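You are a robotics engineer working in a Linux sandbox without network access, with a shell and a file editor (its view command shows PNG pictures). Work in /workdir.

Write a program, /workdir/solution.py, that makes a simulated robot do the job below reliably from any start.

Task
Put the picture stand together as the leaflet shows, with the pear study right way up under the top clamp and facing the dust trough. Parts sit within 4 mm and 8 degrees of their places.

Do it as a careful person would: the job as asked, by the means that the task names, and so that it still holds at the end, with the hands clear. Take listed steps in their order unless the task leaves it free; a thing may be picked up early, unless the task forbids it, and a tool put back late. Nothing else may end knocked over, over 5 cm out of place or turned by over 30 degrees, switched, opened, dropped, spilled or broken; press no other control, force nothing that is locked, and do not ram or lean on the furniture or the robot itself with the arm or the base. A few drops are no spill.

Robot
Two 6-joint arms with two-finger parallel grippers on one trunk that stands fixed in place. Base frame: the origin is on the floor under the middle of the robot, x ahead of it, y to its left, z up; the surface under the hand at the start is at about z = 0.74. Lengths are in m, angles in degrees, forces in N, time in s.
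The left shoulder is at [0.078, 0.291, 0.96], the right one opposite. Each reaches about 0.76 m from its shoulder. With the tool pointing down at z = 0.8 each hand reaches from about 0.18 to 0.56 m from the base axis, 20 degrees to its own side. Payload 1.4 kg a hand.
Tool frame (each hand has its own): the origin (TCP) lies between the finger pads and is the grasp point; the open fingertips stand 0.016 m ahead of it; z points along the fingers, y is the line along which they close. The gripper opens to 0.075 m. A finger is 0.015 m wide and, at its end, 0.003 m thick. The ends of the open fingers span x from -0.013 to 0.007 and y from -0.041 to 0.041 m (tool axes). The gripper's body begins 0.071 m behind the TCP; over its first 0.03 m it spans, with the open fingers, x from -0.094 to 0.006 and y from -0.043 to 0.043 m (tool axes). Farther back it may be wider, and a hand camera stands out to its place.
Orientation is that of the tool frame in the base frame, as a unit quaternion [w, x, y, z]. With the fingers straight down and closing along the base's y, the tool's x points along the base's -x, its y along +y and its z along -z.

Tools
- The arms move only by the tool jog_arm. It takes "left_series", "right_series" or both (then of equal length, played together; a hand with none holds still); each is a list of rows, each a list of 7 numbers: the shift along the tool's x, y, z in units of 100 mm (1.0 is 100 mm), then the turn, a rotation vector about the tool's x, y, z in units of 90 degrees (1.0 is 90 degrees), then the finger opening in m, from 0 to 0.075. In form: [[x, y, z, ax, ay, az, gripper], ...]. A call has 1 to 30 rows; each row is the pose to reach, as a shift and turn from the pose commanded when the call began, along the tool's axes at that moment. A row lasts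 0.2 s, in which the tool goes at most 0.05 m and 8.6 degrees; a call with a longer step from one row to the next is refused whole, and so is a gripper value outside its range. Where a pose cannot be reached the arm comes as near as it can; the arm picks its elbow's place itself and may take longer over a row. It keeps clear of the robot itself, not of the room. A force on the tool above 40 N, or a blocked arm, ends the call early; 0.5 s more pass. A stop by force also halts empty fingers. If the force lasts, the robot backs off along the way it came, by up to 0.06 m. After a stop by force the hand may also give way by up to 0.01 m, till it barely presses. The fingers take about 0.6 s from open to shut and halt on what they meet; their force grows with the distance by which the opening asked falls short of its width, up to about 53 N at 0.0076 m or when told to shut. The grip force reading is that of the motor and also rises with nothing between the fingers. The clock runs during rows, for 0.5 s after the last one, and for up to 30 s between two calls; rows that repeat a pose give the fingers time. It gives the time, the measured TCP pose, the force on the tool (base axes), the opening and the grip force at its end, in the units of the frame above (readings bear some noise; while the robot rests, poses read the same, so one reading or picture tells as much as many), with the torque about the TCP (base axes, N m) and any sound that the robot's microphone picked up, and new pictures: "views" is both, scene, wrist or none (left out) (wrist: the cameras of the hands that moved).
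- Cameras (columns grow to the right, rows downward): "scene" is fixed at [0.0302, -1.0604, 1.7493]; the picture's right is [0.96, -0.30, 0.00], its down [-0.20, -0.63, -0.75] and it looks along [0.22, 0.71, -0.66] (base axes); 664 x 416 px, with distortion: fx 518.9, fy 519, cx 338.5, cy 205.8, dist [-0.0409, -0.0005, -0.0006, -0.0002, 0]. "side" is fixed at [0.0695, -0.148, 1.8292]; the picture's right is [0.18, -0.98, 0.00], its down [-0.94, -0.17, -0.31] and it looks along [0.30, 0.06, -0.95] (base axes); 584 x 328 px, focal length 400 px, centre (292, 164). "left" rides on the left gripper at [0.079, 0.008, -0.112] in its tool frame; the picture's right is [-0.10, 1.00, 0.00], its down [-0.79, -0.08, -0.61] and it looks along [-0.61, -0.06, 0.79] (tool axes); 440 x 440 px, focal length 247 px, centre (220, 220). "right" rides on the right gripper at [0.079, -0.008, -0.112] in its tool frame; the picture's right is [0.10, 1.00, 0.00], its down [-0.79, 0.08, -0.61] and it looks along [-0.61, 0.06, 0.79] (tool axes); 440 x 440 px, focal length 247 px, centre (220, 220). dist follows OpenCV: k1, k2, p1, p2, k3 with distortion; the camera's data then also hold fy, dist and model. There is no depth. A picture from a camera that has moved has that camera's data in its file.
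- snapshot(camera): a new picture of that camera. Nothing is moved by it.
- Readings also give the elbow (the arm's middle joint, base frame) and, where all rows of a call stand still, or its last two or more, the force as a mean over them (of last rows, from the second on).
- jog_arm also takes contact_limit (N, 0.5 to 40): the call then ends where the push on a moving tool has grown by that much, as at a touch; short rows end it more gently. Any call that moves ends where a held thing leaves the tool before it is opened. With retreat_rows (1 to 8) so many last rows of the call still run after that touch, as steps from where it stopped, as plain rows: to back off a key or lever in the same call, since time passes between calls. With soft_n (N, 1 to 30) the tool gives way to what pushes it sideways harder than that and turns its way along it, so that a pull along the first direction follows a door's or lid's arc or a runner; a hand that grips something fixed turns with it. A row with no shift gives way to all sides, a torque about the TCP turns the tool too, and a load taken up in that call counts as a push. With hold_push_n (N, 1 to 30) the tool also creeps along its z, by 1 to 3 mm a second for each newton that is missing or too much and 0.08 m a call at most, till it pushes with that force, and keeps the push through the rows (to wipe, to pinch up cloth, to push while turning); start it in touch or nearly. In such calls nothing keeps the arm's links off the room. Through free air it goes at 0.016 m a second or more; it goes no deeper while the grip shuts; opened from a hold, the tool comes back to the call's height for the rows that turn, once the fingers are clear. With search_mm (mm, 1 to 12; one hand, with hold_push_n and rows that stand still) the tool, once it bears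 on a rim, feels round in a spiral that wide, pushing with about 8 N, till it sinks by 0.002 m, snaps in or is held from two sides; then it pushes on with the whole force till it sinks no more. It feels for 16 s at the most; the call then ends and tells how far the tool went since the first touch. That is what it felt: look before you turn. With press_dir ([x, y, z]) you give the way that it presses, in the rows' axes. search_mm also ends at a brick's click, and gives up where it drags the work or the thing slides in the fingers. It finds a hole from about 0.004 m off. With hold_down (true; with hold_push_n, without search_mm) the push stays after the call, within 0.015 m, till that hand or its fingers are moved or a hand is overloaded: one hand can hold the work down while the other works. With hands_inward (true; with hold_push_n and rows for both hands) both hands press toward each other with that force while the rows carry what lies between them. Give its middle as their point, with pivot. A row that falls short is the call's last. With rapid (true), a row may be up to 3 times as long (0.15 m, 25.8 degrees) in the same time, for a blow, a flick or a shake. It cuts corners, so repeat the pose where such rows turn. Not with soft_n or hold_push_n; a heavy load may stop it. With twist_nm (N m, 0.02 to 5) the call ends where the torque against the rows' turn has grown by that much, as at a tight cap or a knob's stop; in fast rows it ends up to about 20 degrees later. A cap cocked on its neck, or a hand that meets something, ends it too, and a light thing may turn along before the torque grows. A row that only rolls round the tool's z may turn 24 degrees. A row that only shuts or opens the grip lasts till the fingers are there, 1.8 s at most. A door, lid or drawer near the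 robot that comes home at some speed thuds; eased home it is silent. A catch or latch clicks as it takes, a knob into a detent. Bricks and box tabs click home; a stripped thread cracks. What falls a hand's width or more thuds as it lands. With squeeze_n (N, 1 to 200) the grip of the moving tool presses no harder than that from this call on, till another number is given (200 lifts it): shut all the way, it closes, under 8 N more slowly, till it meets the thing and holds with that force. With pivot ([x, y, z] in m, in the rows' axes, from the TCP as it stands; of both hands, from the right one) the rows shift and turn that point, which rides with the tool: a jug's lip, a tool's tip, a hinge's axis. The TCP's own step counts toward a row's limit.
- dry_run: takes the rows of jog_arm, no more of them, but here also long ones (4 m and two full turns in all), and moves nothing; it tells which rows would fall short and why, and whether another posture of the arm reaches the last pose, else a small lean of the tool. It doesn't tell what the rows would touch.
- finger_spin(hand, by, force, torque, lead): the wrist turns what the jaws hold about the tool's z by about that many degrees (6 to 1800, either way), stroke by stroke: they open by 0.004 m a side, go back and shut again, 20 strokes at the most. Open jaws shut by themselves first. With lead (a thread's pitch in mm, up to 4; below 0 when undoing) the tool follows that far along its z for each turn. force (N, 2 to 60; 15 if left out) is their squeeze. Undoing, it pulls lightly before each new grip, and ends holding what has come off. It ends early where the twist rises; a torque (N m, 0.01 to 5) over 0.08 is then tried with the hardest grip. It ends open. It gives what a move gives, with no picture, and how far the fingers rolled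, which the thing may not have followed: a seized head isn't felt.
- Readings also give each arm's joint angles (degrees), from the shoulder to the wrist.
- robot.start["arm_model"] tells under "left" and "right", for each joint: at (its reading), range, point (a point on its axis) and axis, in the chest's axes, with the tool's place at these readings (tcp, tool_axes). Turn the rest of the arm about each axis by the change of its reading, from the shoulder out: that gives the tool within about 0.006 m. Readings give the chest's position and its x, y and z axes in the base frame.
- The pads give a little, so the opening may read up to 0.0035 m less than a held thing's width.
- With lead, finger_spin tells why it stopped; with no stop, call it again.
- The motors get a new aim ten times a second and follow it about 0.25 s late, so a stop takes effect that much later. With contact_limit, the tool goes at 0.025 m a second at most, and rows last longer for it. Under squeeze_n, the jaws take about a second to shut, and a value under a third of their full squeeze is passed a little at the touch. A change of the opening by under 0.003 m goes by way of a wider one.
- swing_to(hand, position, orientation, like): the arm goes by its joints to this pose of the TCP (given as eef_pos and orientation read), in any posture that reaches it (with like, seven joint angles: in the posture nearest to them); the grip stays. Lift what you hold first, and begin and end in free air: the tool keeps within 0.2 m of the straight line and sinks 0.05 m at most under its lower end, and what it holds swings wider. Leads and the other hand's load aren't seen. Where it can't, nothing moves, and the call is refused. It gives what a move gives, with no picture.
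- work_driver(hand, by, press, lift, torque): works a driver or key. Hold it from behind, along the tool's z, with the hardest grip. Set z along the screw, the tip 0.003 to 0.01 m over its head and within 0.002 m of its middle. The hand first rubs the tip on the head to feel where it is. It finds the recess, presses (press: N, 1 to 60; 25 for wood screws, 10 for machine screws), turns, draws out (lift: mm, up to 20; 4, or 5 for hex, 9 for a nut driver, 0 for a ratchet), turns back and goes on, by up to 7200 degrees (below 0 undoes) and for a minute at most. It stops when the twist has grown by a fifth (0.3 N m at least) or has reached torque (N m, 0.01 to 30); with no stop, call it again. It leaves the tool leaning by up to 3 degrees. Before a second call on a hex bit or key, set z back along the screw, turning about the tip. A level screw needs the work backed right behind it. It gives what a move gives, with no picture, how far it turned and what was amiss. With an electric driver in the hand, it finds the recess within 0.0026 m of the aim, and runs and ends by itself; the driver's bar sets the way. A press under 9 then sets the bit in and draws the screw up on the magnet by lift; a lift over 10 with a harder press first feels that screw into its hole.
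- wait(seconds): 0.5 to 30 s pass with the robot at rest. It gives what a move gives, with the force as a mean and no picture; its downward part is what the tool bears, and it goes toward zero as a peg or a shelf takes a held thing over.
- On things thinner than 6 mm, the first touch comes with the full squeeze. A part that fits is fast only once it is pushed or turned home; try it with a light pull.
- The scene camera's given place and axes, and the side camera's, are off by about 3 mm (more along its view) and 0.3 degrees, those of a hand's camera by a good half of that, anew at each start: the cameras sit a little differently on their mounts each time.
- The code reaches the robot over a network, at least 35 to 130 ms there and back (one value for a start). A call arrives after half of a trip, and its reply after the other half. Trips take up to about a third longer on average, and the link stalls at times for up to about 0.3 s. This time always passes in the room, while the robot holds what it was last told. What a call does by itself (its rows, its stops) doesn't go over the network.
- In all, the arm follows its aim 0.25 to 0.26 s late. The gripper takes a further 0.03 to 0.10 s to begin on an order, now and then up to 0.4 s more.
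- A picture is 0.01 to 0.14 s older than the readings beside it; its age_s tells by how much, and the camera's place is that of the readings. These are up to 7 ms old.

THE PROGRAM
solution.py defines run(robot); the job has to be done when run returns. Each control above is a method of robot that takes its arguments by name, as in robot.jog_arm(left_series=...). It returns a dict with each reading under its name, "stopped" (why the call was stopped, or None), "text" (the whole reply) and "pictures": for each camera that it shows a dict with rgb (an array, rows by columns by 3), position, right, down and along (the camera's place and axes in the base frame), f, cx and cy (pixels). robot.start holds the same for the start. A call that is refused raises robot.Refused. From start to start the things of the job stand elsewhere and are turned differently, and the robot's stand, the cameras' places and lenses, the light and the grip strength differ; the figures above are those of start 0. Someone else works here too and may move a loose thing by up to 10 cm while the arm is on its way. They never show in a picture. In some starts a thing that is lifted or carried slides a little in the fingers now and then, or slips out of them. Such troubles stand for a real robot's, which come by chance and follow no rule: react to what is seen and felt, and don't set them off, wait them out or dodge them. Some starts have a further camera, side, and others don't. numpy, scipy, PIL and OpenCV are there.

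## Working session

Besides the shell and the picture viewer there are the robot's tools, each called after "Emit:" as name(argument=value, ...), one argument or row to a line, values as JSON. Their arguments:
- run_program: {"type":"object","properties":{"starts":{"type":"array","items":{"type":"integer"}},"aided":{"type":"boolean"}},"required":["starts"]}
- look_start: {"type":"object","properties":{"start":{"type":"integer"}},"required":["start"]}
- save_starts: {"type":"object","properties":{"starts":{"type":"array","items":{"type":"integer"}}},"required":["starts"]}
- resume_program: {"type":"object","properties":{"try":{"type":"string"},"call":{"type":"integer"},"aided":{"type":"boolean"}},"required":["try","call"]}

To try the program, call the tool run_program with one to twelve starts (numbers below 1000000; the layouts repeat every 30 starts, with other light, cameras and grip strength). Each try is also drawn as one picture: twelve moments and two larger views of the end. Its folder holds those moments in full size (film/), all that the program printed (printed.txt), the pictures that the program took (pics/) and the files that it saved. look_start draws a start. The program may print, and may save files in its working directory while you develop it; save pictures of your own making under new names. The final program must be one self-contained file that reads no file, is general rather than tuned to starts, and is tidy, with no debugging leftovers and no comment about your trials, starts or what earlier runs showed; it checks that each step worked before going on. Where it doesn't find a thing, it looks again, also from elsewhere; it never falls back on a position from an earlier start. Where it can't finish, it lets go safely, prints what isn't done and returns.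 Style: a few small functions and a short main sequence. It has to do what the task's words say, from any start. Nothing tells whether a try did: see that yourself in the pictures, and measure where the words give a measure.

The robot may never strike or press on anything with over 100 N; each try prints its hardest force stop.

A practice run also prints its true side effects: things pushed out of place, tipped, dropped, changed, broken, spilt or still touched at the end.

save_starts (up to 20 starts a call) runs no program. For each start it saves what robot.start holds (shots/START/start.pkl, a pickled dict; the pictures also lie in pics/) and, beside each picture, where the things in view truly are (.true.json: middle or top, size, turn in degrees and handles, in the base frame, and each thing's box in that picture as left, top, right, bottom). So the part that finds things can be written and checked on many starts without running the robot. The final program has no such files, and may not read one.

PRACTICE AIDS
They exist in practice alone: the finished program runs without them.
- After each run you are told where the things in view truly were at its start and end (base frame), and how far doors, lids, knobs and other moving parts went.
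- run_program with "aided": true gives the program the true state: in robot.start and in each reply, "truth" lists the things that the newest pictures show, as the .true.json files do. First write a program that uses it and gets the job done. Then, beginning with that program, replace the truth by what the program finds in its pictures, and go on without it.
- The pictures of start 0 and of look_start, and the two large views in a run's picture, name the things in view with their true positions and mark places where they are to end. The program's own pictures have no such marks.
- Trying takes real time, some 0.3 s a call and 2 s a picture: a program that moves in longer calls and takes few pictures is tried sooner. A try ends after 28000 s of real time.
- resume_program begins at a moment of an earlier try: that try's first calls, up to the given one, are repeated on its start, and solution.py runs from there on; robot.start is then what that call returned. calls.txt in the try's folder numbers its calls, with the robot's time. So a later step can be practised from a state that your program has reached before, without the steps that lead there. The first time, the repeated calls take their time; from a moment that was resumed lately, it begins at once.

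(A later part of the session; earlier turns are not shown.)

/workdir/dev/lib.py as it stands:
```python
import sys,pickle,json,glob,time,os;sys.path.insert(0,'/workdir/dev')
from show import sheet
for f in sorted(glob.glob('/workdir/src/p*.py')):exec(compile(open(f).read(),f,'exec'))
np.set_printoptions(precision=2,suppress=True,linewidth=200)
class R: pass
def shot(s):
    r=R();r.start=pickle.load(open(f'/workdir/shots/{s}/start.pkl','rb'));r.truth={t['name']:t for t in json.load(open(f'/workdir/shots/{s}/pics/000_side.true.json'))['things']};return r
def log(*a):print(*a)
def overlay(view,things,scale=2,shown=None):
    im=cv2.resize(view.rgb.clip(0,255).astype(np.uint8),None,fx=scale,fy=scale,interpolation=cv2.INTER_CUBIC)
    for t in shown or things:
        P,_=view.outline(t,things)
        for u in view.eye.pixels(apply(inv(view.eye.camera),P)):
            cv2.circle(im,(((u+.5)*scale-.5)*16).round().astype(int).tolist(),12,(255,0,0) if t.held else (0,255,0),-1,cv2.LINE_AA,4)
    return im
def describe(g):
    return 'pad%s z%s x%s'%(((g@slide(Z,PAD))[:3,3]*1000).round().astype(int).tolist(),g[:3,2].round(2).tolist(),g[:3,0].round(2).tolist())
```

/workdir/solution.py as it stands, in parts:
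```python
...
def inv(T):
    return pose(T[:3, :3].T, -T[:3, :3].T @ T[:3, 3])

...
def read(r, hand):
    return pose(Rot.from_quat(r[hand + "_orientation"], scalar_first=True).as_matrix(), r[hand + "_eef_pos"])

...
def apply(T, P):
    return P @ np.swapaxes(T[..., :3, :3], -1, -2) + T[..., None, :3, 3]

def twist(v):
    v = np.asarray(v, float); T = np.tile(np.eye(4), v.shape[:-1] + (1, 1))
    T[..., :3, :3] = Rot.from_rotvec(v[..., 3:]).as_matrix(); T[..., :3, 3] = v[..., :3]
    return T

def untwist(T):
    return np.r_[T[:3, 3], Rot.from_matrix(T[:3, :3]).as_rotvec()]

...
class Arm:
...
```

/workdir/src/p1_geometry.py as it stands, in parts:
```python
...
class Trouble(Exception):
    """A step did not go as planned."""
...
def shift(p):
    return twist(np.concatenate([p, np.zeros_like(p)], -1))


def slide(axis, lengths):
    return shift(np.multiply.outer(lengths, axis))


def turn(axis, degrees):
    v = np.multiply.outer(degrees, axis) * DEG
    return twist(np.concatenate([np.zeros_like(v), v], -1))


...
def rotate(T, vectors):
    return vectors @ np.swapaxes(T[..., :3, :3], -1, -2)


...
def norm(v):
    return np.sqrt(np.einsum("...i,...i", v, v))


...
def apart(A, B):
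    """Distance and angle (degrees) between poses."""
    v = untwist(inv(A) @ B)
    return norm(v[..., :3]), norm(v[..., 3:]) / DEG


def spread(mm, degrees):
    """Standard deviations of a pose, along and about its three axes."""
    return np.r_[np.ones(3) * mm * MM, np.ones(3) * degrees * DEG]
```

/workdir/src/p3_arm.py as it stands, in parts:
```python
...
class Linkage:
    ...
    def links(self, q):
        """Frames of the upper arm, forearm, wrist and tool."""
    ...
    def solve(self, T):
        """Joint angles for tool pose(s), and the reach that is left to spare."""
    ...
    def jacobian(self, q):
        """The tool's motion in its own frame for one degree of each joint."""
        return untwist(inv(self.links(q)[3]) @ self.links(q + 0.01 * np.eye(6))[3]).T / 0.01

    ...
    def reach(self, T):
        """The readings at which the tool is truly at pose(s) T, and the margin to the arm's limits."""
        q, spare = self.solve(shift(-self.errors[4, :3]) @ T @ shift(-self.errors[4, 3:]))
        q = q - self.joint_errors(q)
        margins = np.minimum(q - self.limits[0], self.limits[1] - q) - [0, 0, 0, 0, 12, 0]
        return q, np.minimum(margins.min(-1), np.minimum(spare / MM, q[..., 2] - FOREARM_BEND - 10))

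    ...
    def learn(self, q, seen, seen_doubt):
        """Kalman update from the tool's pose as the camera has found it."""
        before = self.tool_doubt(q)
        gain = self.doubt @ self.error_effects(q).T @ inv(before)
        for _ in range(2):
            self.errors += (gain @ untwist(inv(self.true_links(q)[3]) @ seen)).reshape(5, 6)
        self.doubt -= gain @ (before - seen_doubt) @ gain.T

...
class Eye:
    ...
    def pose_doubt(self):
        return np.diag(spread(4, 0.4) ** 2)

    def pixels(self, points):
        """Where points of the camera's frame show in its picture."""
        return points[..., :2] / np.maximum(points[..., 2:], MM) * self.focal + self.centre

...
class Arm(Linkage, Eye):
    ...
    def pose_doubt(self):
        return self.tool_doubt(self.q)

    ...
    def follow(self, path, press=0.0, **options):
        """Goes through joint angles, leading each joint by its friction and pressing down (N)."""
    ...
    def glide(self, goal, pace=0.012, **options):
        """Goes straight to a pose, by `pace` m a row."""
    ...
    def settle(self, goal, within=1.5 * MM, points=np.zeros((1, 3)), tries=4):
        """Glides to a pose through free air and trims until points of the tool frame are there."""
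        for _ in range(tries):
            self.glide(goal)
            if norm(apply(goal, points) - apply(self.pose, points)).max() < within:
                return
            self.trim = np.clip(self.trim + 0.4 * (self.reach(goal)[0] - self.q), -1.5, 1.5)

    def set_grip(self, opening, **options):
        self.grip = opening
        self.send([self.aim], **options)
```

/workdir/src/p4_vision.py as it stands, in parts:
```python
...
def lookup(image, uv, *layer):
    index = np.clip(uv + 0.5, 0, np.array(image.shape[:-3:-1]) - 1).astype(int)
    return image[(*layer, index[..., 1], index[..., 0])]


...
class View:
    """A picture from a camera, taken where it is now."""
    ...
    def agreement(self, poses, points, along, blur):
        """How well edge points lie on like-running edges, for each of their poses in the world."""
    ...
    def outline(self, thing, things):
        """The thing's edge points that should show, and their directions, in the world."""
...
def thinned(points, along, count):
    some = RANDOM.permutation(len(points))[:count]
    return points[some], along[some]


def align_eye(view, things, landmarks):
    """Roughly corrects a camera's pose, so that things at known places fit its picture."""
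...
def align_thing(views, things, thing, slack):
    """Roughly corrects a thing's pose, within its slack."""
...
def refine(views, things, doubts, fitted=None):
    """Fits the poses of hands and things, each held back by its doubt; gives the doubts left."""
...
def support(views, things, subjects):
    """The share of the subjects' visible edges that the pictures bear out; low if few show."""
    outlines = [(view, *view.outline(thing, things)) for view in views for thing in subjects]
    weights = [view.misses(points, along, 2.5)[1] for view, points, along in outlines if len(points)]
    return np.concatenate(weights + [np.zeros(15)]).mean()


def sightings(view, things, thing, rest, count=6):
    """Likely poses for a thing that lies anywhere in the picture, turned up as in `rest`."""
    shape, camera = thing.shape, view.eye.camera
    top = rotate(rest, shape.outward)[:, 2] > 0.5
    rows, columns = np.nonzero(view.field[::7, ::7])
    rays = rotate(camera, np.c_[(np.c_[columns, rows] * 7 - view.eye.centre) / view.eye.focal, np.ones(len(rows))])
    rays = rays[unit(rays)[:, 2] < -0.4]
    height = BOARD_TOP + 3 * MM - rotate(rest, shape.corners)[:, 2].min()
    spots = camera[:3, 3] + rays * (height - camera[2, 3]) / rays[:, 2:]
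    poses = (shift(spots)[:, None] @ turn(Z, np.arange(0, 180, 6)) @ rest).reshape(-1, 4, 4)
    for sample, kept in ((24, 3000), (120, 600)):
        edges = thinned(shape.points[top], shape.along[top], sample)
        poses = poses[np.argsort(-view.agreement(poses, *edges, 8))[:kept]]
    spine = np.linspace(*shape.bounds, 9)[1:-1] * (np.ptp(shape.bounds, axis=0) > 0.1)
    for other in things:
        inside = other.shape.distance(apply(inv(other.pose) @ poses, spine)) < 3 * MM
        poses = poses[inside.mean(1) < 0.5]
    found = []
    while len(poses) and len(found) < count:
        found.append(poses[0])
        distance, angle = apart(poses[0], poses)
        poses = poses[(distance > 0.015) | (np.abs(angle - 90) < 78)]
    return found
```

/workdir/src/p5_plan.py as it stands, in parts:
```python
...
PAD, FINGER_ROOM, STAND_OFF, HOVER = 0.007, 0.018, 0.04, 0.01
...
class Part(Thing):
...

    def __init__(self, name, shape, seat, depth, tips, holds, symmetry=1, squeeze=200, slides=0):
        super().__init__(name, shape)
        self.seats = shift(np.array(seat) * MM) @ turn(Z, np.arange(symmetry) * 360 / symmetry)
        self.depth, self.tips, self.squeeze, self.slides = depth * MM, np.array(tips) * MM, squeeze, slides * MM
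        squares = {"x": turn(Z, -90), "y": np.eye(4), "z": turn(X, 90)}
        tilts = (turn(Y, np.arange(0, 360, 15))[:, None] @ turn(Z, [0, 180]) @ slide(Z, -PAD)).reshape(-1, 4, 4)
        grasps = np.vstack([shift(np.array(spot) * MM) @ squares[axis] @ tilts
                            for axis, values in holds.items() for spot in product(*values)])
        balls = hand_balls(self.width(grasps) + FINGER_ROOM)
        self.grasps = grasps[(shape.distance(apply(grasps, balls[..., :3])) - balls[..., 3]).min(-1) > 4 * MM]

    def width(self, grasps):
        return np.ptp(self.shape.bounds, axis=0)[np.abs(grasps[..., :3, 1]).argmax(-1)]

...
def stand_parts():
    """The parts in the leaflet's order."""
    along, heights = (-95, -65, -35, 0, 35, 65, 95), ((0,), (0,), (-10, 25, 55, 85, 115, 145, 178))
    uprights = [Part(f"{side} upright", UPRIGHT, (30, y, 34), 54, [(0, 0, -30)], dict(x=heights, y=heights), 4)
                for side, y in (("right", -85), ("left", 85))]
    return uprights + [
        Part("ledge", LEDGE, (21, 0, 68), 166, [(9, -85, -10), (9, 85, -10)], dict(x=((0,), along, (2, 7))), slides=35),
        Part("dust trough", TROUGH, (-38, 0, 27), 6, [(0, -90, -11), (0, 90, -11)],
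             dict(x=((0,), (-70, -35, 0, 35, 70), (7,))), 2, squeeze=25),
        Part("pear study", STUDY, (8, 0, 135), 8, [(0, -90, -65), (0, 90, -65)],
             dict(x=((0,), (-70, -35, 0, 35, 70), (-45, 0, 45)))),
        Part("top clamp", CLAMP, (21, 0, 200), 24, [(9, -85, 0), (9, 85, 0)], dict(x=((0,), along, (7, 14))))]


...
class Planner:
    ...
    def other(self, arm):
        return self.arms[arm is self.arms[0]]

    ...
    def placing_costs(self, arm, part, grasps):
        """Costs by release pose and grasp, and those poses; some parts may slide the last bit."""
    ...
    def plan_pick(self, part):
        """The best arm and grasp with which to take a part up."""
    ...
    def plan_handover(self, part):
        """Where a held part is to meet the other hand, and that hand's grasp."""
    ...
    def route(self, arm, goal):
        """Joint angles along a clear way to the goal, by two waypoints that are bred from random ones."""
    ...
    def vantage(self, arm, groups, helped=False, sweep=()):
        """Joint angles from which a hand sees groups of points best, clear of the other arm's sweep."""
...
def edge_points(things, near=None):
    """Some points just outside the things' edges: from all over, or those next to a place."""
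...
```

```bash
cd /workdir && ./py - <<'E'
s=open('src/p5_plan.py').read()
s=s.replace("symmetry=1, squeeze=200, slides=0):","symmetry=1, wall=np.inf, slides=0):")
s=s.replace("self.depth, self.tips, self.squeeze, self.slides = depth * MM, np.array(tips) * MM, squeeze, slides * MM","self.depth, self.tips, self.slides = depth * MM, np.array(tips) * MM, slides * MM\n        self.widths = np.minimum(np.ptp(shape.bounds, axis=0), wall * MM)")
s=s.replace("return np.ptp(self.shape.bounds, axis=0)[np.abs","return self.widths[np.abs")
s=s.replace("dict(x=((0,), (-70, -35, 0, 35, 70), (7,))), 2, squeeze=25)","dict(x=((-19, 19), (-60, -30, 0, 30, 60), (4,)), y=((0,), (-89, 89), (4,))), 2, wall=1.5)")
s=s.replace("slides=35","slides=77")
open('src/p5_plan.py','w').write(s)
E
cat > src/p6_watch.py <<'E'
# ---------------------------------------------------------------- finding things

PARKED = np.array([-60.0, 0, 95, 80, 90, 0])
SURE = 0.5  # the share of a thing's edges that must be borne out for it to count as seen
AT_REST, IN_HAND, ROUGHLY = spread(0.4, 0.4), spread((3, 0.5, 3), (0.7, 3, 0.7)), spread(6, (4, 10, 3))


class Watcher(Planner):
    """Keeps the poses of hands and things up to date with the cameras."""

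    def __init__(self, robot):
        super().__init__(robot)
        self.robot, self.scene = robot, Eye("scene", robot.start["pictures"]["scene"])

    def travel(self, arm, q):
        if np.abs(q - arm.q).max() > 1:
            arm.follow(self.route(arm, q))

    def photograph(self, eyes):
        reply = self.robot.wait(seconds=0.5)
        for arm in self.arms:
            arm.read(reply)
        return [View(eye, self.arms, self.robot.snapshot(camera=eye.name)["pictures"][eye.name]) for eye in eyes]

    def orient(self, view, unsure=()):
        """Finds a camera's pose from the things at rest; tells whether its picture bears that out."""
        eye, things, start = view.eye, self.things, view.eye.pose
        landmarks, results = [thing for thing in things if not thing.held and thing not in unsure], []
        for _ in range(4):
            eye.pose = start
            align_eye(view, things, landmarks)
            left = refine([view], things, {eye: eye.pose_doubt()}, landmarks)
            results.append((support([view], things, [self.board, self.foot]), eye.pose, left[eye]))
            if results[-1][0] > 0.68:
                break
        share, eye.pose, doubt = max(results, key=lambda result: result[0])
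        log("orient", eye.name, np.round([r[0] for r in results], 2), untwist(inv(start) @ eye.pose) / spread(1, 1))  # DEV
        if share < SURE:
            eye.pose = start
        return share >= SURE

    def look(self, eyes, subject=None, slack=None):
        """Takes pictures and fits the hands' poses to them, and a subject's within its slack."""
        views, things = self.photograph(eyes), self.things
        oriented = [view.eye for view in views if self.orient(view, [subject])]
        doubts = {eye: eye.pose_doubt() for eye in eyes}
        doubts.update({thing: np.diag(AT_REST ** 2) for thing in things[1:]})
        if subject:
            align_thing(views, things, subject, slack)
            doubts[subject] = np.diag(slack ** 2)
        left = refine(views, things, doubts)
        for arm in set(oriented) & set(self.arms):
            arm.learn(arm.q, arm.pose, left[arm])
        keep(self, views, subject)  # DEV
        return views

    def find_board(self):
        """Finds the board with all that has its place on it."""
        uprights, study = self.parts[:2], self.parts[4]
        for part, place in zip(uprights + [study], [(105, 220, 34), (105, 310, 34), (80, -265, 69)]):
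            part.parent, part.local = self.board, shift(np.array(place) * MM)
        self.board.put(np.eye(4))
        tops = [(thing, thing.shape.outward[:, 2] > 0) for thing in (self.board, self.foot)]
        edges = map(np.vstack, zip(*[(apply(t.pose, t.shape.points[top]), t.shape.along[top]) for t, top in tops]))
        points, along = edges
        for eye in [self.scene, self.scene]:
            view, results = self.photograph([eye])[0], []
            poses = twist(RANDOM.uniform([0.3, -0.45, BOARD_TOP, 0, 0, -0.4], [0.6, 0.3, BOARD_TOP, 0, 0, 0.4], (60000, 6)))
            for sample, kept in ((50, 2000), (400, 300)):
                poses = poses[np.argsort(-view.agreement(poses, *thinned(points, along, sample), 4))[:kept]]
            for pose in distinct(poses, 6):
                self.board.put(pose)
                for _ in range(3):
                    refine([view], self.things, {self.board: np.diag(spread((10, 10, 0.01), (0.001, 0.001, 2)) ** 2)})
                results.append((support([view], self.things, self.things), self.board.pose))
            self.board.put(max(results, key=lambda result: result[0])[1])
            log("board", np.round([r[0] for r in results], 2), untwist(self.board.pose) / spread(1, 1))  # DEV
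            if self.orient(view):
                return
        raise Trouble("the work board is not to be seen")

    def inspect(self, arm, points):
        self.travel(arm, self.vantage(arm, [points]))
        return self.look([arm])

    def best_fit(self, views, part, guesses):
        """Fits a part from each guess, keeps the best fit and gives its support."""
        results = []
        for guess in guesses:
            part.put(guess, self.board)
            align_thing(views, self.things, part, ROUGHLY)
            for _ in range(2):
                refine(views, self.things, {part: np.diag(ROUGHLY ** 2)}, [part])
            results.append((support(views, self.things, [part]), part.pose))
        share, pose = max(results, key=lambda result: result[0])
        part.put(pose, self.board)
        log("best_fit", part.name, np.round([r[0] for r in results], 2), untwist(pose) / spread(1, 1))  # DEV
        keep(self, views, part)  # DEV
        return share

    def nearest_arm(self, point):
        return min(self.arms, key=lambda arm: norm(arm.base - point))

    def find(self, part):
        for eye in [self.scene] + self.arms:
            part.local = None
            views = self.look([eye])
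            guesses = sightings(views[0], self.things, part, np.eye(4))
            if guesses and self.best_fit(views, part, [guess @ turn(Z, a) for guess in guesses for a in (0, 180)]) > SURE:
                guess, points, part.local = part.pose, edge_points([part]), None
                views = self.inspect(self.nearest_arm(guess[:3, 3]), points)
                if self.best_fit(views, part, guess @ turn(Z, [0, 180, 0, 180])) > SURE:
                    return
        part.local = None
        raise Trouble(f"the {part.name} is not to be seen")

    def survey(self):
        for arm in self.arms:
            arm.follow(np.linspace(arm.q, PARKED, 20))
        self.find_board()
        for arm in self.arms:
            self.inspect(arm, edge_points([self.board, self.foot]))
            self.inspect(arm, edge_points([self.foot]))
            self.travel(arm, PARKED)
        for part in self.parts:
            if part.local is None:
                self.find(part)


E
cat > src/p7_task.py <<'E'
# ---------------------------------------------------------------- putting together

class Fitter(Watcher):
    """Takes the parts up and seats them."""

    def move(self, arm, pose):
        self.travel(arm, arm.reach(pose)[0])

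    def grasp(self, arm, part, grasp):
        """Closes a hand on a part, after a last look at it from close by."""
        arm.set_grip(part.width(grasp) + FINGER_ROOM)
        self.move(arm, part.pose @ grasp @ slide(Z, -STAND_OFF))
        views = self.look([arm], part, spread(2, 1.5))
        if support(views, self.things, [part]) < 0.4:
            raise Trouble(f"the {part.name} is not where it was")
        arm.settle(part.pose @ grasp @ slide(Z, -0.025), 3 * MM)
        arm.settle(part.pose @ grasp, 2 * MM)
        log("grasp error", untwist(inv(part.pose @ grasp) @ arm.pose) / spread(1, 1))  # DEV
        arm.set_grip(0)
        log("closed", arm.opening, untwist(inv(part.pose @ grasp) @ arm.pose) / spread(1, 1))  # DEV
        if abs(arm.opening + MM - part.width(grasp)) > 3.5 * MM:
            raise Trouble(f"the fingers missed the {part.name}")
        slip = untwist(inv(arm.pose) @ part.pose @ grasp) * [1, 0, 1, 0, 1, 0]
        part.put(arm.pose @ twist(slip) @ inv(grasp), arm)

    def let_go(self, arm):
        arm.set_grip(min(arm.opening + FINGER_ROOM, WIDE_OPEN))
        arm.glide(arm.pose @ slide(Z, -0.025))

    def pick(self, part):
        arm, grasp = self.plan_pick(part)
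        self.travel(self.other(arm), PARKED)
        self.grasp(arm, part, grasp)
        arm.glide(slide(Z, 0.05) @ arm.pose, 0.008)

    def hand_over(self, part):
        giver, (meeting, grasp) = part.parent, self.plan_handover(part)
        self.move(giver, meeting @ inv(part.local))
        self.grasp(self.other(giver), part, grasp)
        self.let_go(giver)
        self.travel(giver, PARKED)

    def misfit(self, part, seat):
        """Where the part's tips are, as seen from where they first meet the stand."""
        return apply(part.pose, part.tips) - apply(slide(Z, part.depth) @ seat, part.tips)

    def line_up(self, part, seat):
        arm = part.parent
        for height in (2 * HOVER, HOVER):
            arm.settle(slide(Z, part.depth + height) @ seat @ inv(part.local), points=apply(part.local, part.tips))
            log("before look", self.misfit(part, seat).ravel() / MM)  # DEV
            self.look(self.arms, part, IN_HAND)
            log("after look", self.misfit(part, seat).ravel() / MM, untwist(inv(seat) @ part.pose)[3:] / DEG)  # DEV

    def enter(self, part, seat):
        arm, first = part.parent, min(part.depth, 8 * MM)
        for attempt in range(8):
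            mouth = shift(np.r_[RANDOM.normal(0, 0.15 * MM * attempt, 2), part.depth]) @ seat @ inv(part.local)
            arm.settle(slide(Z, 5 * MM) @ mouth, points=apply(part.local, part.tips), tries=3)
            log("peck from", self.misfit(part, seat).ravel() / MM)  # DEV
            arm.glide(slide(Z, -first) @ mouth, 2 * MM, press=1)
            log("peck to  ", self.misfit(part, seat).ravel() / MM)  # DEV
            if self.misfit(part, seat)[:, 2].max() > -3.5 * MM:
                angles = np.arange(0, 720, 60) * DEG
                circle = np.c_[np.cos(angles), np.sin(angles), 0 * angles] * 1.5 * MM - first * Z
                arm.follow(arm.reach(shift(np.vstack([circle, -first * Z])) @ mouth)[0], press=1)
                log("wiggle to", self.misfit(part, seat).ravel() / MM)  # DEV
            if self.misfit(part, seat)[:, 2].max() < -3.5 * MM:
                self.look(self.arms, part, IN_HAND)
                log("seen", self.misfit(part, seat).ravel() / MM)  # DEV
                if self.misfit(part, seat)[:, 2].max() < -3 * MM:
                    return
            arm.glide(slide(Z, 12 * MM) @ mouth, 5 * MM)
        raise Trouble(f"the {part.name} does not go in")

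    def fit(self, part):
        self.pick(part)
        for _ in range(3):
            costs, releases = self.placing_costs(part.parent, part, inv(part.local)[None])
            log("placing cost", costs.min())  # DEV
            if costs.min() < 12:
                break
            self.hand_over(part)
        arm, release = part.parent, releases[costs.argmin()]
        seat = min(self.foot.pose @ part.seats, key=lambda pose: apart(pose, release)[1])
        self.move(arm, slide(Z, part.depth + 2 * HOVER) @ seat @ inv(part.local))
        others = [thing for thing in self.things if thing is not part]
        groups = [edge_points(things, tip) for tip in apply(part.pose, part.tips) for things in ([part], others)]
        sweep = np.linspace(arm.q, arm.reach(release @ inv(part.local))[0], 3)
        self.travel(self.other(arm), self.vantage(self.other(arm), groups, True, sweep))
        self.line_up(part, seat)
        self.enter(part, seat)
        arm.glide(release @ inv(part.local), 6 * MM, press=3)
        log("down", (self.misfit(part, seat) + part.depth * Z).ravel() / MM, "short", (release - seat)[2, 3] / MM)  # DEV
        if not part.slides:
            arm.glide(release @ inv(part.local), press=10)
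            log("pressed", (self.misfit(part, seat) + part.depth * Z).ravel() / MM)  # DEV
        self.look(self.arms, part, IN_HAND)
        log("seen", untwist(inv(seat) @ part.pose) / spread(1, 1))  # DEV
        arm.follow([arm.q])
        part.put(seat, self.foot)
        self.let_go(arm)
        self.look(self.arms, part, spread(3, 2))
        log("seated", untwist(inv(seat) @ part.pose) / spread(1, 1), "foot", untwist(self.foot.local) / spread(1, 1))  # DEV


def run(robot):
    fitter = Fitter(robot)
    fitter.survey()
    for part in fitter.parts:
        fitter.fit(part)
E
./py - <<'E'
s=open('/workdir/src/p4_vision.py').read()
a=s.index('    found = []\n    while len(poses)')
s=s[:a]+'    return distinct(poses, count)\n\n\n'
s=s.replace('def sightings(','''def distinct(poses, count):
    """The first few poses that are neither alike nor alike but for half a turn."""
    found = []
    while len(poses) and len(found) < count:
        found.append(poses[0])
        distance, angle = apart(poses[0], poses)
        poses = poses[(distance > 0.015) | (np.abs(angle - 90) < 78)]
    return found


def sightings(''')
a=s.index('    rows, columns = np.nonzero');b=s.index('    poses = (shift(spots)')
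s=s[:a]+'''    height = BOARD_TOP + 3 * MM - rotate(rest, shape.corners)[:, 2].min()
    spots = np.array(list(product(np.arange(0.2, 0.68, 0.008), np.arange(-0.72, 0.56, 0.012), [height])))
    spots = spots[lookup(view.field, view.eye.pixels(apply(inv(camera), spots)))]
    blur = 8 if isinstance(view.eye, Arm) else 2
'''+s[b:]
s=s.replace("view.agreement(poses, *edges, 8))[:kept]","view.agreement(poses, *edges, blur))[:kept]")
open('/workdir/src/p4_vision.py','w').write(s)
E
cat > dev/hooks.py <<'E'


# ================================================================ development hooks
import pickle, time, traceback, copy, os, sys, types
np.set_printoptions(precision=1, suppress=True, linewidth=220, floatmode="fixed")
STATE = dict(n=0, calls=0, clock=0.0, pics=[], t0=time.time(), cpu0=time.process_time())


def log(*a):
    def f(x):
        if isinstance(x, np.ndarray) and x.size and np.abs(x).max() <= 1 and x.dtype.kind == "f" and (np.round(x, 2) == x).all():
            return np.array2string(x, precision=2)
        return round(float(x), 4) if isinstance(x, (float, np.floating)) else x
    print(f"[{STATE['calls']} {STATE['clock']:.0f}s]", *map(f, a), flush=True)


def describe(g):
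    return 'pad%s z%s x%s' % (((g @ slide(Z, PAD))[:3, 3] * 1000).round().astype(int).tolist(), g[:3, 2].round(2).tolist(), g[:3, 0].round(2).tolist())


def overlay(view, things, subject=None, scale=2):
    im = cv2.resize(view.rgb.clip(0, 255).astype(np.uint8), None, fx=scale, fy=scale, interpolation=cv2.INTER_CUBIC)
    for t in things:
        P, _ = view.outline(t, things)
        for u in view.eye.pixels(apply(inv(view.eye.camera), P)):
            cv2.circle(im, (((u + .5) * scale - .5) * 16).round().astype(int).tolist(), 12, (255, 0, 0) if t is subject else (0, 255, 0), -1, cv2.LINE_AA, 4)
    return im


def freeze(w):
    plain = lambda o: {k: copy.deepcopy(v) for k, v in o.__dict__.items() if k not in ("robot", "shape", "parent", "grasps")}
    nodes = w.arms + [w.scene, w.board, w.foot] + w.parts
    return {n.name: (plain(n), getattr(getattr(n, "parent", None), "name", None)) for n in nodes}


def thaw(w, state, keys=None):
    nodes = {n.name: n for n in w.arms + [w.scene, w.board, w.foot] + w.parts}
    for name, (d, parent) in state.items():
        if isinstance(nodes[name], Thing):
            nodes[name].local, nodes[name].parent = d["local"], nodes.get(parent)
        else:
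            nodes[name].__dict__.update(copy.deepcopy(d))


def keep(w, views, subject=None):
    STATE["n"] += 1
    ims = [overlay(v, w.things, subject) for v in views]
    H = max(i.shape[0] for i in ims)
    im = np.hstack([cv2.copyMakeBorder(i, 0, H - i.shape[0], 0, 0, 0) for i in ims])
    cv2.imwrite(f"look{STATE['n']:03d}.jpg", im[..., ::-1], [cv2.IMWRITE_JPEG_QUALITY, 85])
    pics = [(v.eye.name, cv2.imencode(".png", v.rgb.clip(0, 255).round().astype(np.uint8))[1]) for v in views]
    pickle.dump(dict(before=STATE.get("before"), after=freeze(w), pics=pics, subject=subject and subject.name), open(f"look{STATE['n']:03d}.pkl", "wb"))
    log("look", STATE["n"], [v.eye.name for v in views], subject and subject.local is not None and (subject.name, [round(float(support([v], w.things, [subject])), 2) for v in views]))


class Logged:
    def __init__(self, robot):
        self.robot, self.start = robot, robot.start

    def __getattr__(self, name):
        def call(**kw):
            r = getattr(self.robot, name)(**kw)
            STATE["calls"] += 1
            STATE["clock"] = r.get("clock", STATE["clock"])
            STATE["reply"] = r
            if r.get("stopped"):
                log("STOPPED", r["stopped"])
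            for line in r["text"].splitlines():
                if any(k in line.lower() for k in ("sound", "heard", "thud", "click")):
                    log("SOUND", line[:200])
            return r
        return call


_photograph = Watcher.photograph
def photograph(self, eyes):
    views = _photograph(self, eyes)
    STATE["before"] = freeze(self)
    return views
Watcher.photograph = photograph

_fit = Fitter.fit
def fit(self, part):
    k = self.parts.index(part)
    if RESUME and k < RESUME[1] or k > LAST:
        return
    log("=========", part.name, "cpu", time.process_time() - STATE["cpu0"], "real", time.time() - STATE["t0"])
    if not os.path.exists(f"state{k}.pkl"):
        pickle.dump((STATE["calls"], freeze(self)), open(f"state{k}.pkl", "wb"))
    return _fit(self, part)
Fitter.fit = fit

_survey = Watcher.survey
def survey(self):
    if not RESUME:
        return _survey(self)
    STATE["calls"], state = pickle.loads(RESUME[0])
    thaw(self, state)
Watcher.survey = survey

_run = run
def run(robot):
    try:
        _run(Logged(robot))
    except Exception:
        print(traceback.format_exc()[-1500:])
    log("end cpu", time.process_time() - STATE["cpu0"], "real", time.time() - STATE["t0"])
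E
cat > build.py <<'E'
#!/usr/bin/env python3
"""build.py final | dev [last_part] | resume RUNDIR part [last_part]"""
import sys,glob,pickle
src=''.join(open(f).read().rstrip('\n')+'\n\n\n' for f in sorted(glob.glob('/workdir/src/p*.py'))).rstrip('\n')+'\n'
a=sys.argv[1:]
if a[0]=='final':
    src=''.join(l for l in src.splitlines(True) if not l.rstrip().endswith('# DEV'))
else:
    res=None;last=a[1] if len(a)>1 else 9
    if a[0]=='resume':
        b=open(f'/workdir/runs/{a[1]}/state{a[2]}.pkl','rb').read();res=(b,int(a[2]));last=a[3] if len(a)>3 else 9
        print('resume at call',pickle.loads(b)[0])
    src+=f'\nRESUME, LAST = {res!r}, {last}\n'+open('/workdir/dev/hooks.py').read()
compile(src,'solution.py','exec');open('/workdir/solution.py','w').write(src);print(len(src.splitlines()),'lines')
E
chmod +x build.py; ./build.py dev
./py dev/t11.py 29 2>&1 | grep -v route
```

```text
1213 lines
===== 29 [ 0.41 -0.15]
plan_pick right upright [(np.float64(1.2), 'left', 'pad[0, 0, 115] z[0.97, 0.0, -0.26] x[-0.26, 0.0, -0.97]'), (np.float64(0.7), 'right', 'pad[0, 0, 85] z[0.87, 0.0, -0.5] x[-0.5, 0.0, -0.87]')]
    n 428 t 0.2
    place right 0.3 short 0.0
    vantage 0.1 [-0.02  0.23  0.02] own [-0.14 -0.01  0.11]
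plan_pick left upright [(np.float64(0.6), 'left', 'pad[0, 0, 85] z[0.87, 0.0, -0.5] x[-0.5, 0.0, -0.87]'), (np.float64(0.9), 'right', 'pad[0, 0, 85] z[-0.0, 0.97, -0.26] x[0.0, -0.26, -0.97]')]
    n 428 t 0.2
    place left 0.3 short 0.0
    vantage 0.1 [-0.22 -0.19  0.09] own [-0.14  0.01  0.11]
plan_pick ledge [(np.float64(7.2), 'left', 'pad[0, 95, 7] z[0.0, -0.71, -0.71] x[-0.0, 0.71, -0.71]'), (np.float64(5.9), 'right', 'pad[0, 0, 2] z[-0.0, 0.5, -0.87] x[0.0, -0.87, -0.5]')]
    n 420 t 0.6
    place right 5.6 short 0.077
    vantage 0.1 [-0.05  0.27 -0.  ] own [ 0.   -0.13  0.08]
plan_pick dust trough [(np.float64(16.6), 'right', 'pad[19, 0, 4] z[0.0, -0.0, -1.0] x[-0.0, 1.0, -0.0]')]
    n 24 t 0.0
Traceback (most recent call last):
  File "/workdir/dev/t11.py", line 29, in <module>
    t=time.time();M,g=P.plan_handover(p);print('    t',round(time.time()-t,1));go(P,a,M@inv(p.local));b=P.other(a);b.opening=p.width(g)+FINGER_ROOM;go(P,b,M@g@slide(Z,-STAND_OFF));at(b,M@g);p.put(p.pose,b);at(a,a.pose@slide(Z,-STAND_OFF));go(P,a,np.array([-60.,0,95,80,90,0]));a=b
                      ~~~~~~~~~~~~~~~^^^
  File "/workdir/src/p5_plan.py", line 161, in plan_handover
    costs = giving[:, None] + self.onward_costs(taker, part, grasps) + 10 * norm(part.lever(grasps))
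                              ~~~~~~~~~~~~~~~~~^^^^^^^^^^^^^^^^^^^^^
  File "/workdir/src/p5_plan.py", line 132, in onward_costs
    useful = [k for k in np.argsort(theirs)[:25] if theirs[k] < costs.min() + 3]
                                                                ~~~~~~~~~^^
ValueError: zero-size array to reduction operation minimum which has no identity
```

Emit:
run_program(
  starts=[29],
)

```text
start 29: the program ran to its end; ended at 272 s after 157 calls; force stops 0; side effects: stand upright0 is still touched; picture: runs/009_start29/film.png
truly, at the start (base frame, m): square upright middle [0.518, 0.16, 0.864], turned -90.0 degrees; square upright middle [0.518, 0.07, 0.864], turned -90.0 degrees; grooved ledge middle [0.313, 0.11, 0.768], turned -90.0 degrees; small pear study middle [0.493, -0.415, 0.819], turned -90.0 degrees; top clamp middle [0.413, 0.11, 0.768], turned -90.0 degrees; dust trough middle [0.354, -0.498, 0.761], turned -13.0 degrees; picture stand work board middle [0.413, -0.15, 0.76], turned -90.0 degrees; stand foot middle [0.433, -0.15, 0.779], turned -90.0 degrees
truly, at the end (base frame, m): square upright middle [0.466, -0.063, 0.919], turned -177.0 degrees; square upright middle [0.464, -0.235, 0.882], turned -90.0 degrees; grooved ledge middle [0.313, 0.11, 0.768], turned -90.0 degrees; small pear study middle [0.493, -0.415, 0.819], turned -90.0 degrees; top clamp middle [0.413, 0.11, 0.768], turned -90.0 degrees; dust trough middle [0.354, -0.498, 0.761], turned -13.0 degrees; stand foot middle [0.434, -0.15, 0.779], turned -90.0 degrees; picture stand work board middle [0.413, -0.15, 0.76], turned -90.0 degrees; leaflet middle [0.731, -0.145, 0.873], turned -81.0 degrees
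plan_pick left upright [(np.float64(0.6), 'left', 'pad[0, 0, 85] z[0.87, 0.0, -0.5] x[-0.5, 0.0, -0.87]'), (np.float64(0.7), 'right', 'pad[0, 0, 85] z[-0.0, 0.87, -0.5] x[0.0, -0.5, -0.87]')]
[94 170s] orient left [0.68 0.67 0.68 0.67] [ 1.8 -3.8 -0.7  0.6  0.1  0.0]
[94 170s] look 31 ['left'] ('left upright', [0.79])
[98 174s] grasp error [ 0.5 -0.3  0.2  0.0  0.1  0.0]
[99 175s] closed 0.0171 [-0.1  0.0  0.4 -0.1 -0.0 -0.1]
[100 178s] placing cost 0.319
[106 194s] before look [ 0.1  0.2 19.5]
[109 194s] orient left [0.79] [-1.4 -3.8 -0.5 -0.2  0.3  0.3]
[109 194s] orient right [0.70] [ 1.1 -0.6 -0.0  0.0  0.1 -0.4]
[109 194s] look 32 ['left', 'right'] ('left upright', [0.63, 0.79])
[109 194s] after look [-1.7  4.3 21.9] [ 0.3  1.6 -1.4]
[112 198s] before look [-0.2  0.6  9.9]
[115 199s] orient left [0.81] [-0.6 -0.9 -0.1 -0.0  0.1 -0.1]
[115 199s] orient right [0.72] [-0.2 -0.1  0.2  0.0 -0.0 -0.0]
[115 199s] look 33 ['left', 'right'] ('left upright', [0.64, 0.73])
[115 199s] after look [-1.5  1.0 11.2] [-0.1 -0.0 -1.3]
[118 202s] peck from [-1.1 -0.0  4.1]
[119 204s] peck to   [-1.5 -2.1 -0.5]
[120 208s] wiggle to [-1.4 -2.2 -0.1]
[123 211s] peck from [-0.7  0.8  4.2]
[124 213s] peck to   [-1.8 -2.9 -0.9]
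[125 217s] wiggle to [-0.9 -2.5 -0.0]
[129 221s] peck from [ 1.2 -1.2  7.1]
[130 223s] peck to   [-1.5 -2.9 -1.2]
[131 227s] wiggle to [-1.7 -2.9 -0.7]
[133 229s] peck from [-0.6 -0.6  4.7]
[134 231s] peck to   [-0.9 -1.9 -1.2]
[135 234s] wiggle to [-1.1 -2.6 -0.5]
[137 237s] peck from [-1.3 -0.2  4.4]
[138 239s] peck to   [-0.4 -1.6 -1.6]
[139 242s] wiggle to [-1.1 -2.5 -0.7]
[143 246s] peck from [1.4 0.7 3.6]
[144 248s] peck to   [-0.1 -0.9 -1.3]
[145 252s] wiggle to [-0.2 -1.4 -0.6]
[148 255s] peck from [0.3 0.5 5.7]
[149 257s] peck to   [-0.6 -1.4 -1.4]
[150 261s] wiggle to [-0.0 -1.2 -0.9]
[154 265s] peck from [-0.6  1.4  3.9]
[155 267s] peck to   [-1.0 -2.9 -1.7]
[156 270s] wiggle to [-0.6 -2.4 -0.7]
Traceback (most recent call last):
  File "solution.py", line 1210, in run
    _run(Logged(robot))
    ~~~~^^^^^^^^^^^^^^^
  File "solution.py", line 1104, in run
    fitter.fit(part)
    ~~~~~~~~~~^^^^^^
  File "solution.py", line 1196, in fit
    return _fit(self, part)
  File "solution.py", line 1085, in fit
    self.enter(part, seat)
    ~~~~~~~~~~^^^^^^^^^^^^
  File "solution.py", line 1067, in enter
    raise Trouble(f"the {part.name} does not go in")
<run_path>.Trouble: the left upright does not go in

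[157 272s] end cpu 18.6766 real 322.4733
```

```bash
cd /workdir && head -150 runs/009_start29/printed.txt | cut -c1-230 | sed -n '1,/left upright cpu/p'
```

```text
[4 11s] board [0.80 0.60 0.56 0.63 0.50 0.44] [ 412.4 -153.4  750.0   -0.0   -0.0   -0.0]
[4 11s] orient scene [0.79] [ 2.2  1.5 -1.0  0.1 -0.1  0.0]
[8 23s] orient left [0.77] [ 7.6 -6.6 10.0  2.4  1.1  1.6]
[8 23s] look 1 ['left'] None
[11 27s] orient left [0.75] [-4.2 -3.6 -2.2  0.3  0.3  0.4]
[11 27s] look 2 ['left'] None
[17 46s] orient right [0.65 0.68 0.65 0.66] [16.5 12.2  2.3 -4.2  1.1 -0.4]
[17 46s] look 3 ['right'] None
[20 54s] orient right [0.70] [-1.7  8.8  3.5  0.5  0.5 -0.2]
[20 54s] look 4 ['right'] None
[23 61s] orient scene [0.80] [ 1.9  0.6 -0.0  0.0 -0.1  0.0]
[23 61s] look 5 ['scene'] None
[23 61s] best_fit ledge [0.80 0.57 0.80 0.57 0.55 0.69 0.85 0.56 0.53 0.57 0.60 0.80] [318.2 121.0 743.4  -2.9  -4.8  -0.4]
[23 61s] look 6 ['scene'] ('ledge', [0.85])
[26 68s] orient left [0.62 0.60 0.61 0.62] [-10.2  -0.6  -7.4   0.1  -0.9  -0.7]
[26 68s] look 7 ['left'] None
[26 68s] best_fit ledge [0.75 0.12 0.74 0.78] [ 305.2  106.9  747.5  -95.4    0.8 -151.9]
[26 68s] look 8 ['left'] ('ledge', [0.78])
[28 69s] orient scene [0.81] [ 0.1 -1.0 -0.9 -0.1 -0.0  0.0]
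[28 69s] look 9 ['scene'] None
[28 69s] best_fit dust trough [0.76 0.79 0.78 0.78 0.57 0.79 0.79 0.80 0.49 0.48 0.74 0.73] [321.0 122.7 759.8 -13.3   3.6 179.2]
[28 69s] look 10 ['scene'] ('dust trough', [0.8])
[31 73s] orient left [0.68] [ 0.1  1.0  0.5  0.1  0.2 -0.0]
[31 73s] look 11 ['left'] None
[31 73s] best_fit dust trough [0.03 0.37 0.34 0.30] [321.9 126.5 783.2  -0.0  -2.4  -0.0]
[31 73s] look 12 ['left'] ('dust trough', [0.37])
[33 75s] orient left [0.69] [-0.0  0.0 -0.1 -0.0 -0.0 -0.1]
[33 75s] look 13 ['left'] None
[33 75s] best_fit dust trough [0.00 0.00 0.64 0.80 0.66 0.65 0.00 0.00 0.68 0.68 0.30 0.27] [ 488.6 -404.9  766.3   -0.7  -11.1   -0.7]
[33 75s] look 14 ['left'] ('dust trough', [0.8])
[36 83s] orient right [0.69] [-1.8 -1.9  1.9  0.0  0.6  1.0]
[36 83s] look 15 ['right'] None
[36 83s] best_fit dust trough [0.00 0.36 0.44 0.45] [ 502.7 -407.0  757.6   -1.0    0.1  179.4]
[36 83s] look 16 ['right'] ('dust trough', [0.45])
[38 85s] orient right [0.70] [ 0.1  0.2  0.0  0.1 -0.0  0.0]
[38 85s] look 17 ['right'] None
[38 85s] best_fit dust trough [0.46 0.45 0.57 0.55 0.46 0.44 0.90 0.47 0.58 0.48 0.55 0.55] [ 647.8 -300.0  732.2    4.2   12.6   51.8]
[38 85s] look 18 ['right'] ('dust trough', [0.9])
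[42 94s] orient right [0.73] [ 1.1  0.2 -1.2 -0.1  0.0  0.3]
[42 94s] look 19 ['right'] None
[42 94s] best_fit dust trough [0.33 0.72 0.70 0.73] [ 648.9 -281.9  732.8  -62.9   22.3 -111.4]
[42 94s] look 20 ['right'] ('dust trough', [0.73])
[44 96s] orient scene [0.80] [-1.8  4.7  1.6  0.2  0.1 -0.1]
[44 96s] look 21 ['scene'] None
[44 96s] best_fit top clamp [0.50 0.66 0.54 0.58 0.43 0.51 0.51 0.48 0.45 0.50 0.48 0.63] [ 509.9 -428.4  766.0   -7.6    6.2 -178.8]
[44 96s] look 22 ['scene'] ('top clamp', [0.66])
[47 102s] orient right [0.79] [-0.7  3.1  0.1 -0.7 -0.3  0.0]
[47 102s] look 23 ['right'] None
[47 102s] best_fit top clamp [0.06 0.24 0.64 0.35] [ 495.7 -426.6  746.4   18.8    3.6  176.7]
[47 102s] look 24 ['right'] ('top clamp', [0.64])
[47 102s] ========= right upright cpu 12.3216 real 94.1843
[47 102s] plan_pick right upright [(np.float64(1.2), 'left', 'pad[0, 0, 115] z[0.97, 0.0, -0.26] x[-0.26, 0.0, -0.97]'), (np.float64(0.7), 'right', 'pad[0, 0, 85] z[0.87, 0.0, -0.5] x[-0.5, 0.0, -0.87]')]
[52 112s] orient right [0.69] [ 5.5  2.1 -0.5 -0.1 -0.0 -0.8]
[52 112s] look 25 ['right'] ('right upright', [0.82])
[56 117s] grasp error [-0.9  0.5 -0.1 -0.2  0.1 -0.1]
[57 118s] closed 0.0173 [-1.8  1.3  0.0 -0.3 -0.2 -0.0]
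[58 120s] placing cost 0.3822
[62 133s] before look [-1.1 -0.8 19.6]
[65 134s] orient left [0.68] [-3.8 -1.0 -1.9 -0.1  0.0  0.9]
[65 134s] orient right [0.00 0.00 0.00 0.00] [-1.3  0.8  0.0 -0.4 -0.1  0.0]
[65 134s] look 26 ['left', 'right'] ('right upright', [0.62, 0.71])
[65 134s] after look [ 1.9 -1.8 21.3] [-0.1 -0.5  0.7]
[69 138s] before look [-1.8  0.6  8.3]
[72 139s] orient left [0.71] [ 0.1  0.1 -0.0  0.0 -0.0 -0.0]
[72 139s] orient right [0.38 0.41 0.39 0.40] [-1.3  1.4  0.6 -0.3 -0.4  0.1]
[72 139s] look 27 ['left', 'right'] ('right upright', [0.62, 0.7])
[72 139s] after look [-1.7  1.2  6.9] [0.5 1.0 0.5]
[74 142s] peck from [ 1.1 -0.4  5.9]
[75 144s] peck to   [  1.0  -0.6 -10.2]
[78 145s] orient left [0.69] [-0.0 -0.1  0.1 -0.0  0.0 -0.0]
[78 145s] orient right [0.49 0.47 0.50 0.47] [-1.6  0.2 -0.6 -0.0 -0.5  0.4]
[78 145s] look 28 ['left', 'right'] ('right upright', [0.5, 0.68])
[78 145s] seen [ 1.2  0.1 -8.7]
[79 148s] down [14.1  0.9 16.3] short 0.0
[80 149s] pressed [20.1 -0.3 15.6]
[83 150s] orient left [0.43 0.43 0.43 0.43] [-0.1  0.5  0.0  0.0  0.0  0.0]
[83 150s] orient right [0.49 0.50 0.49 0.52] [-4.0  0.6 -0.7  0.0 -1.2  0.2]
[83 150s] look 29 ['left', 'right'] ('right upright', [0.46, 0.57])
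[83 150s] seen [ 5.7  0.6 19.7  0.2  2.2  0.6]
[89 155s] orient left [0.67 0.68 0.67 0.67] [ 0.6  0.4 -0.2  0.0  0.0  0.1]
[89 155s] orient right [0.55 0.53 0.56 0.53] [ 2.3  0.1  0.4 -0.3  0.3  0.2]
[89 155s] look 30 ['left', 'right'] ('right upright', [0.44, 0.73])
[89 155s] seated [ 0.7  0.8 -1.4 -0.1  0.6  1.5] foot [19.8  0.5  0.3  0.0 -0.3  0.3]
[89 155s] ========= left upright cpu 15.7965 real 158.6901
```

View /workdir/runs/009_start29/look033.jpg

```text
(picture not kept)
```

View /workdir/runs/009_start29/film.png

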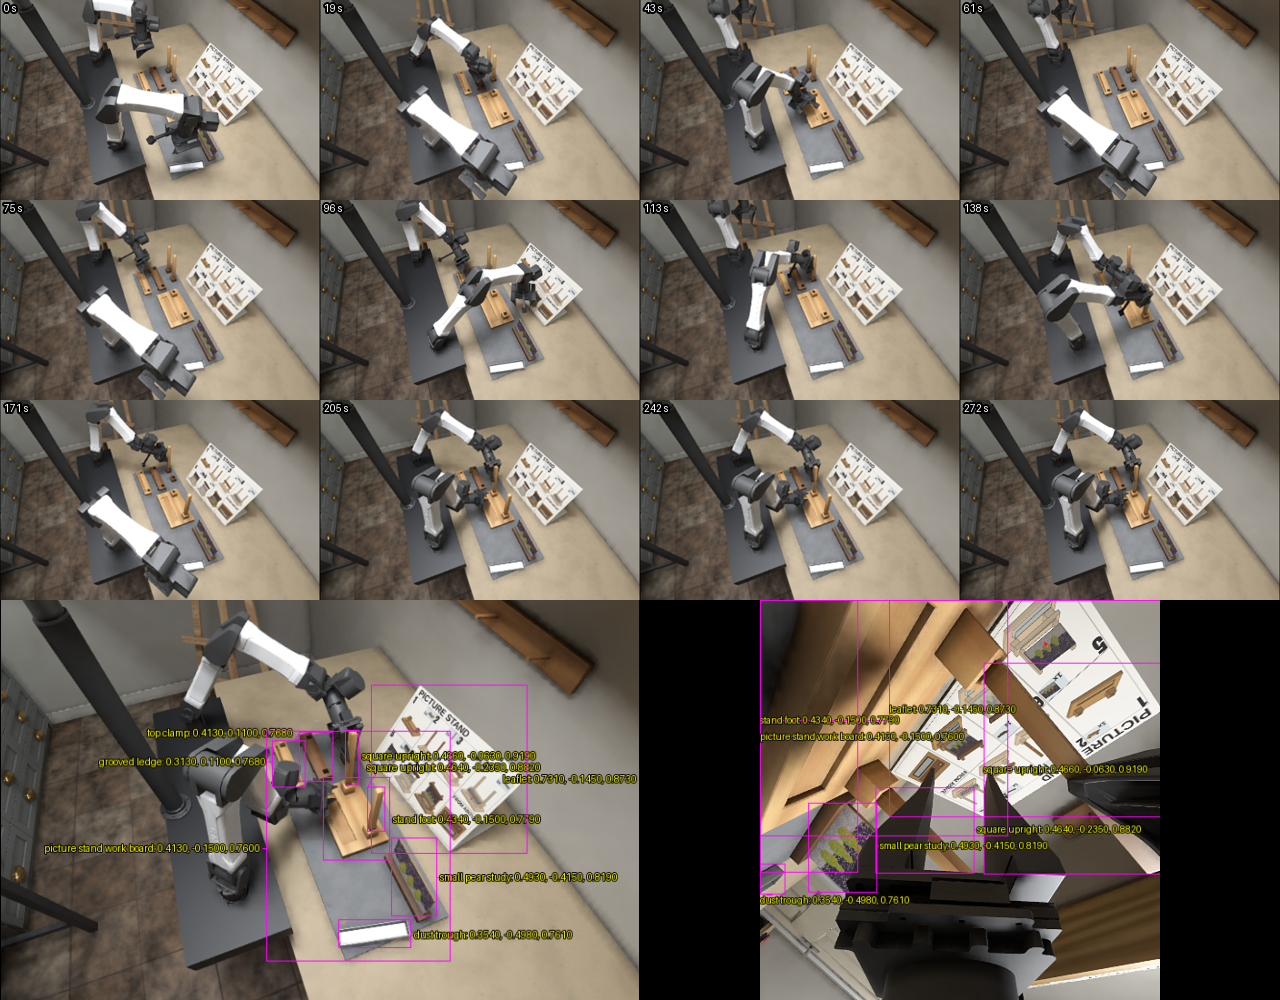

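View /workdir/runs/009_start29/look029.jpg

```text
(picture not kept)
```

```bash
cd /workdir
./py - <<'E'
s=open('/workdir/dev/hooks.py').read()
s=s.replace('''_photograph = Watcher''','''_send = Arm.send
def send(self, aims, **o):
    try:
        _send(self, aims, **o)
    finally:
        r = STATE["reply"]
        STATE.setdefault("moves", []).append((STATE["calls"], self.name, self.solve(self.aim)[0], self.q.copy(), np.r_[r[self.name + "_ft_force"], r[self.name + "_wrist_torque"]], self.opening))
Arm.send = send

_photograph = Watcher''')
s+='''    pickle.dump(STATE.get("moves"), open("moves.pkl", "wb"))
'''
open('/workdir/dev/hooks.py','w').write(s)
E
./build.py resume 009_start29 0; cat >> solution.py <<'E'

def _run(robot):
    f=Fitter(robot);f.survey();f.parts[2].put(f.board.pose@shift(np.array([-100,260,18])*MM),f.board);f.parts[5].put(f.board.pose@shift(np.array([0,260,18])*MM),f.board)
    f.travel(f.arms[0],PARKED);a=f.arms[1];a.set_grip(0)
    T=f.board.pose@shift(np.array([-.1,-.1,.05]))@turn(Y,170)@turn(X,10)
    f.move(a,T);a.glide(slide(Z,-.036)@T,3*MM);q=a.q.copy()
    for k in range(24):
        down=a.jacobian(a.q)[:3].T@-a.pose[2,:3]/DEG/STIFFNESS
        a.send([a.links(q+(5+k%3*3)*down+RANDOM.normal(0,[1,.5,.5,2,2,3]))[3]]*3)
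    print(STATE['reply']['text'])
    a.glide(T)
E
```

```text
resume at call 47
1223 lines
```

Emit:
resume_program(
  try="009_start29",
  call=47,
)

```text
start 29: the program ran to its end; ended at 102 s after 0 calls; force stops 0; side effects: none; picture: runs/010_start29/film.png
truly, at the start (base frame, m): square upright middle [0.518, 0.16, 0.864], turned -90.0 degrees; square upright middle [0.518, 0.07, 0.864], turned -90.0 degrees; grooved ledge middle [0.313, 0.11, 0.768], turned -90.0 degrees; small pear study middle [0.493, -0.415, 0.819], turned -90.0 degrees; top clamp middle [0.413, 0.11, 0.768], turned -90.0 degrees; dust trough middle [0.354, -0.498, 0.761], turned -13.0 degrees; picture stand work board middle [0.413, -0.15, 0.76], turned -90.0 degrees; stand foot middle [0.433, -0.15, 0.779], turned -90.0 degrees
truly, at the end (base frame, m): square upright middle [0.518, 0.16, 0.864], turned -90.0 degrees; square upright middle [0.518, 0.07, 0.864], turned -90.0 degrees; grooved ledge middle [0.313, 0.11, 0.768], turned -90.0 degrees; small pear study middle [0.493, -0.415, 0.819], turned -90.0 degrees; top clamp middle [0.413, 0.11, 0.768], turned -90.0 degrees; dust trough middle [0.354, -0.498, 0.761], turned -13.0 degrees; stand foot middle [0.433, -0.15, 0.779], turned -90.0 degrees; picture stand work board middle [0.413, -0.15, 0.76], turned -90.0 degrees; leaflet middle [0.731, -0.145, 0.873], turned -81.0 degrees
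Traceback (most recent call last):
  File "solution.py", line 1219, in run
    _run(Logged(robot))
    ~~~~^^^^^^^^^^^^^^^
  File "solution.py", line 1226, in _run
    f=Fitter(robot);f.survey();f.parts[2].put(f.board.pose@shift(np.array([-100,260,18])*MM),f.board);f.parts[5].put(f.board.pose@shift(np.array([0,260,18])*MM),f.board)
  File "solution.py", line 876, in __init__
    super().__init__(robot)
    ~~~~~~~~~~~~~~~~^^^^^^^
  File "solution.py", line 683, in __init__
    self.arms = [Arm(robot, "left"), Arm(robot, "right")]
                 ~~~^^^^^^^^^^^^^^^
  File "solution.py", line 378, in __init__
    Eye.__init__(self, name, robot.start["pictures"][name], self.pose)
                             ~~~~~~~~~~~~~~~~~~~~~~~^^^^^^
KeyError: 'left'

[0 0s] end cpu 0.0613 real 84.2978
```

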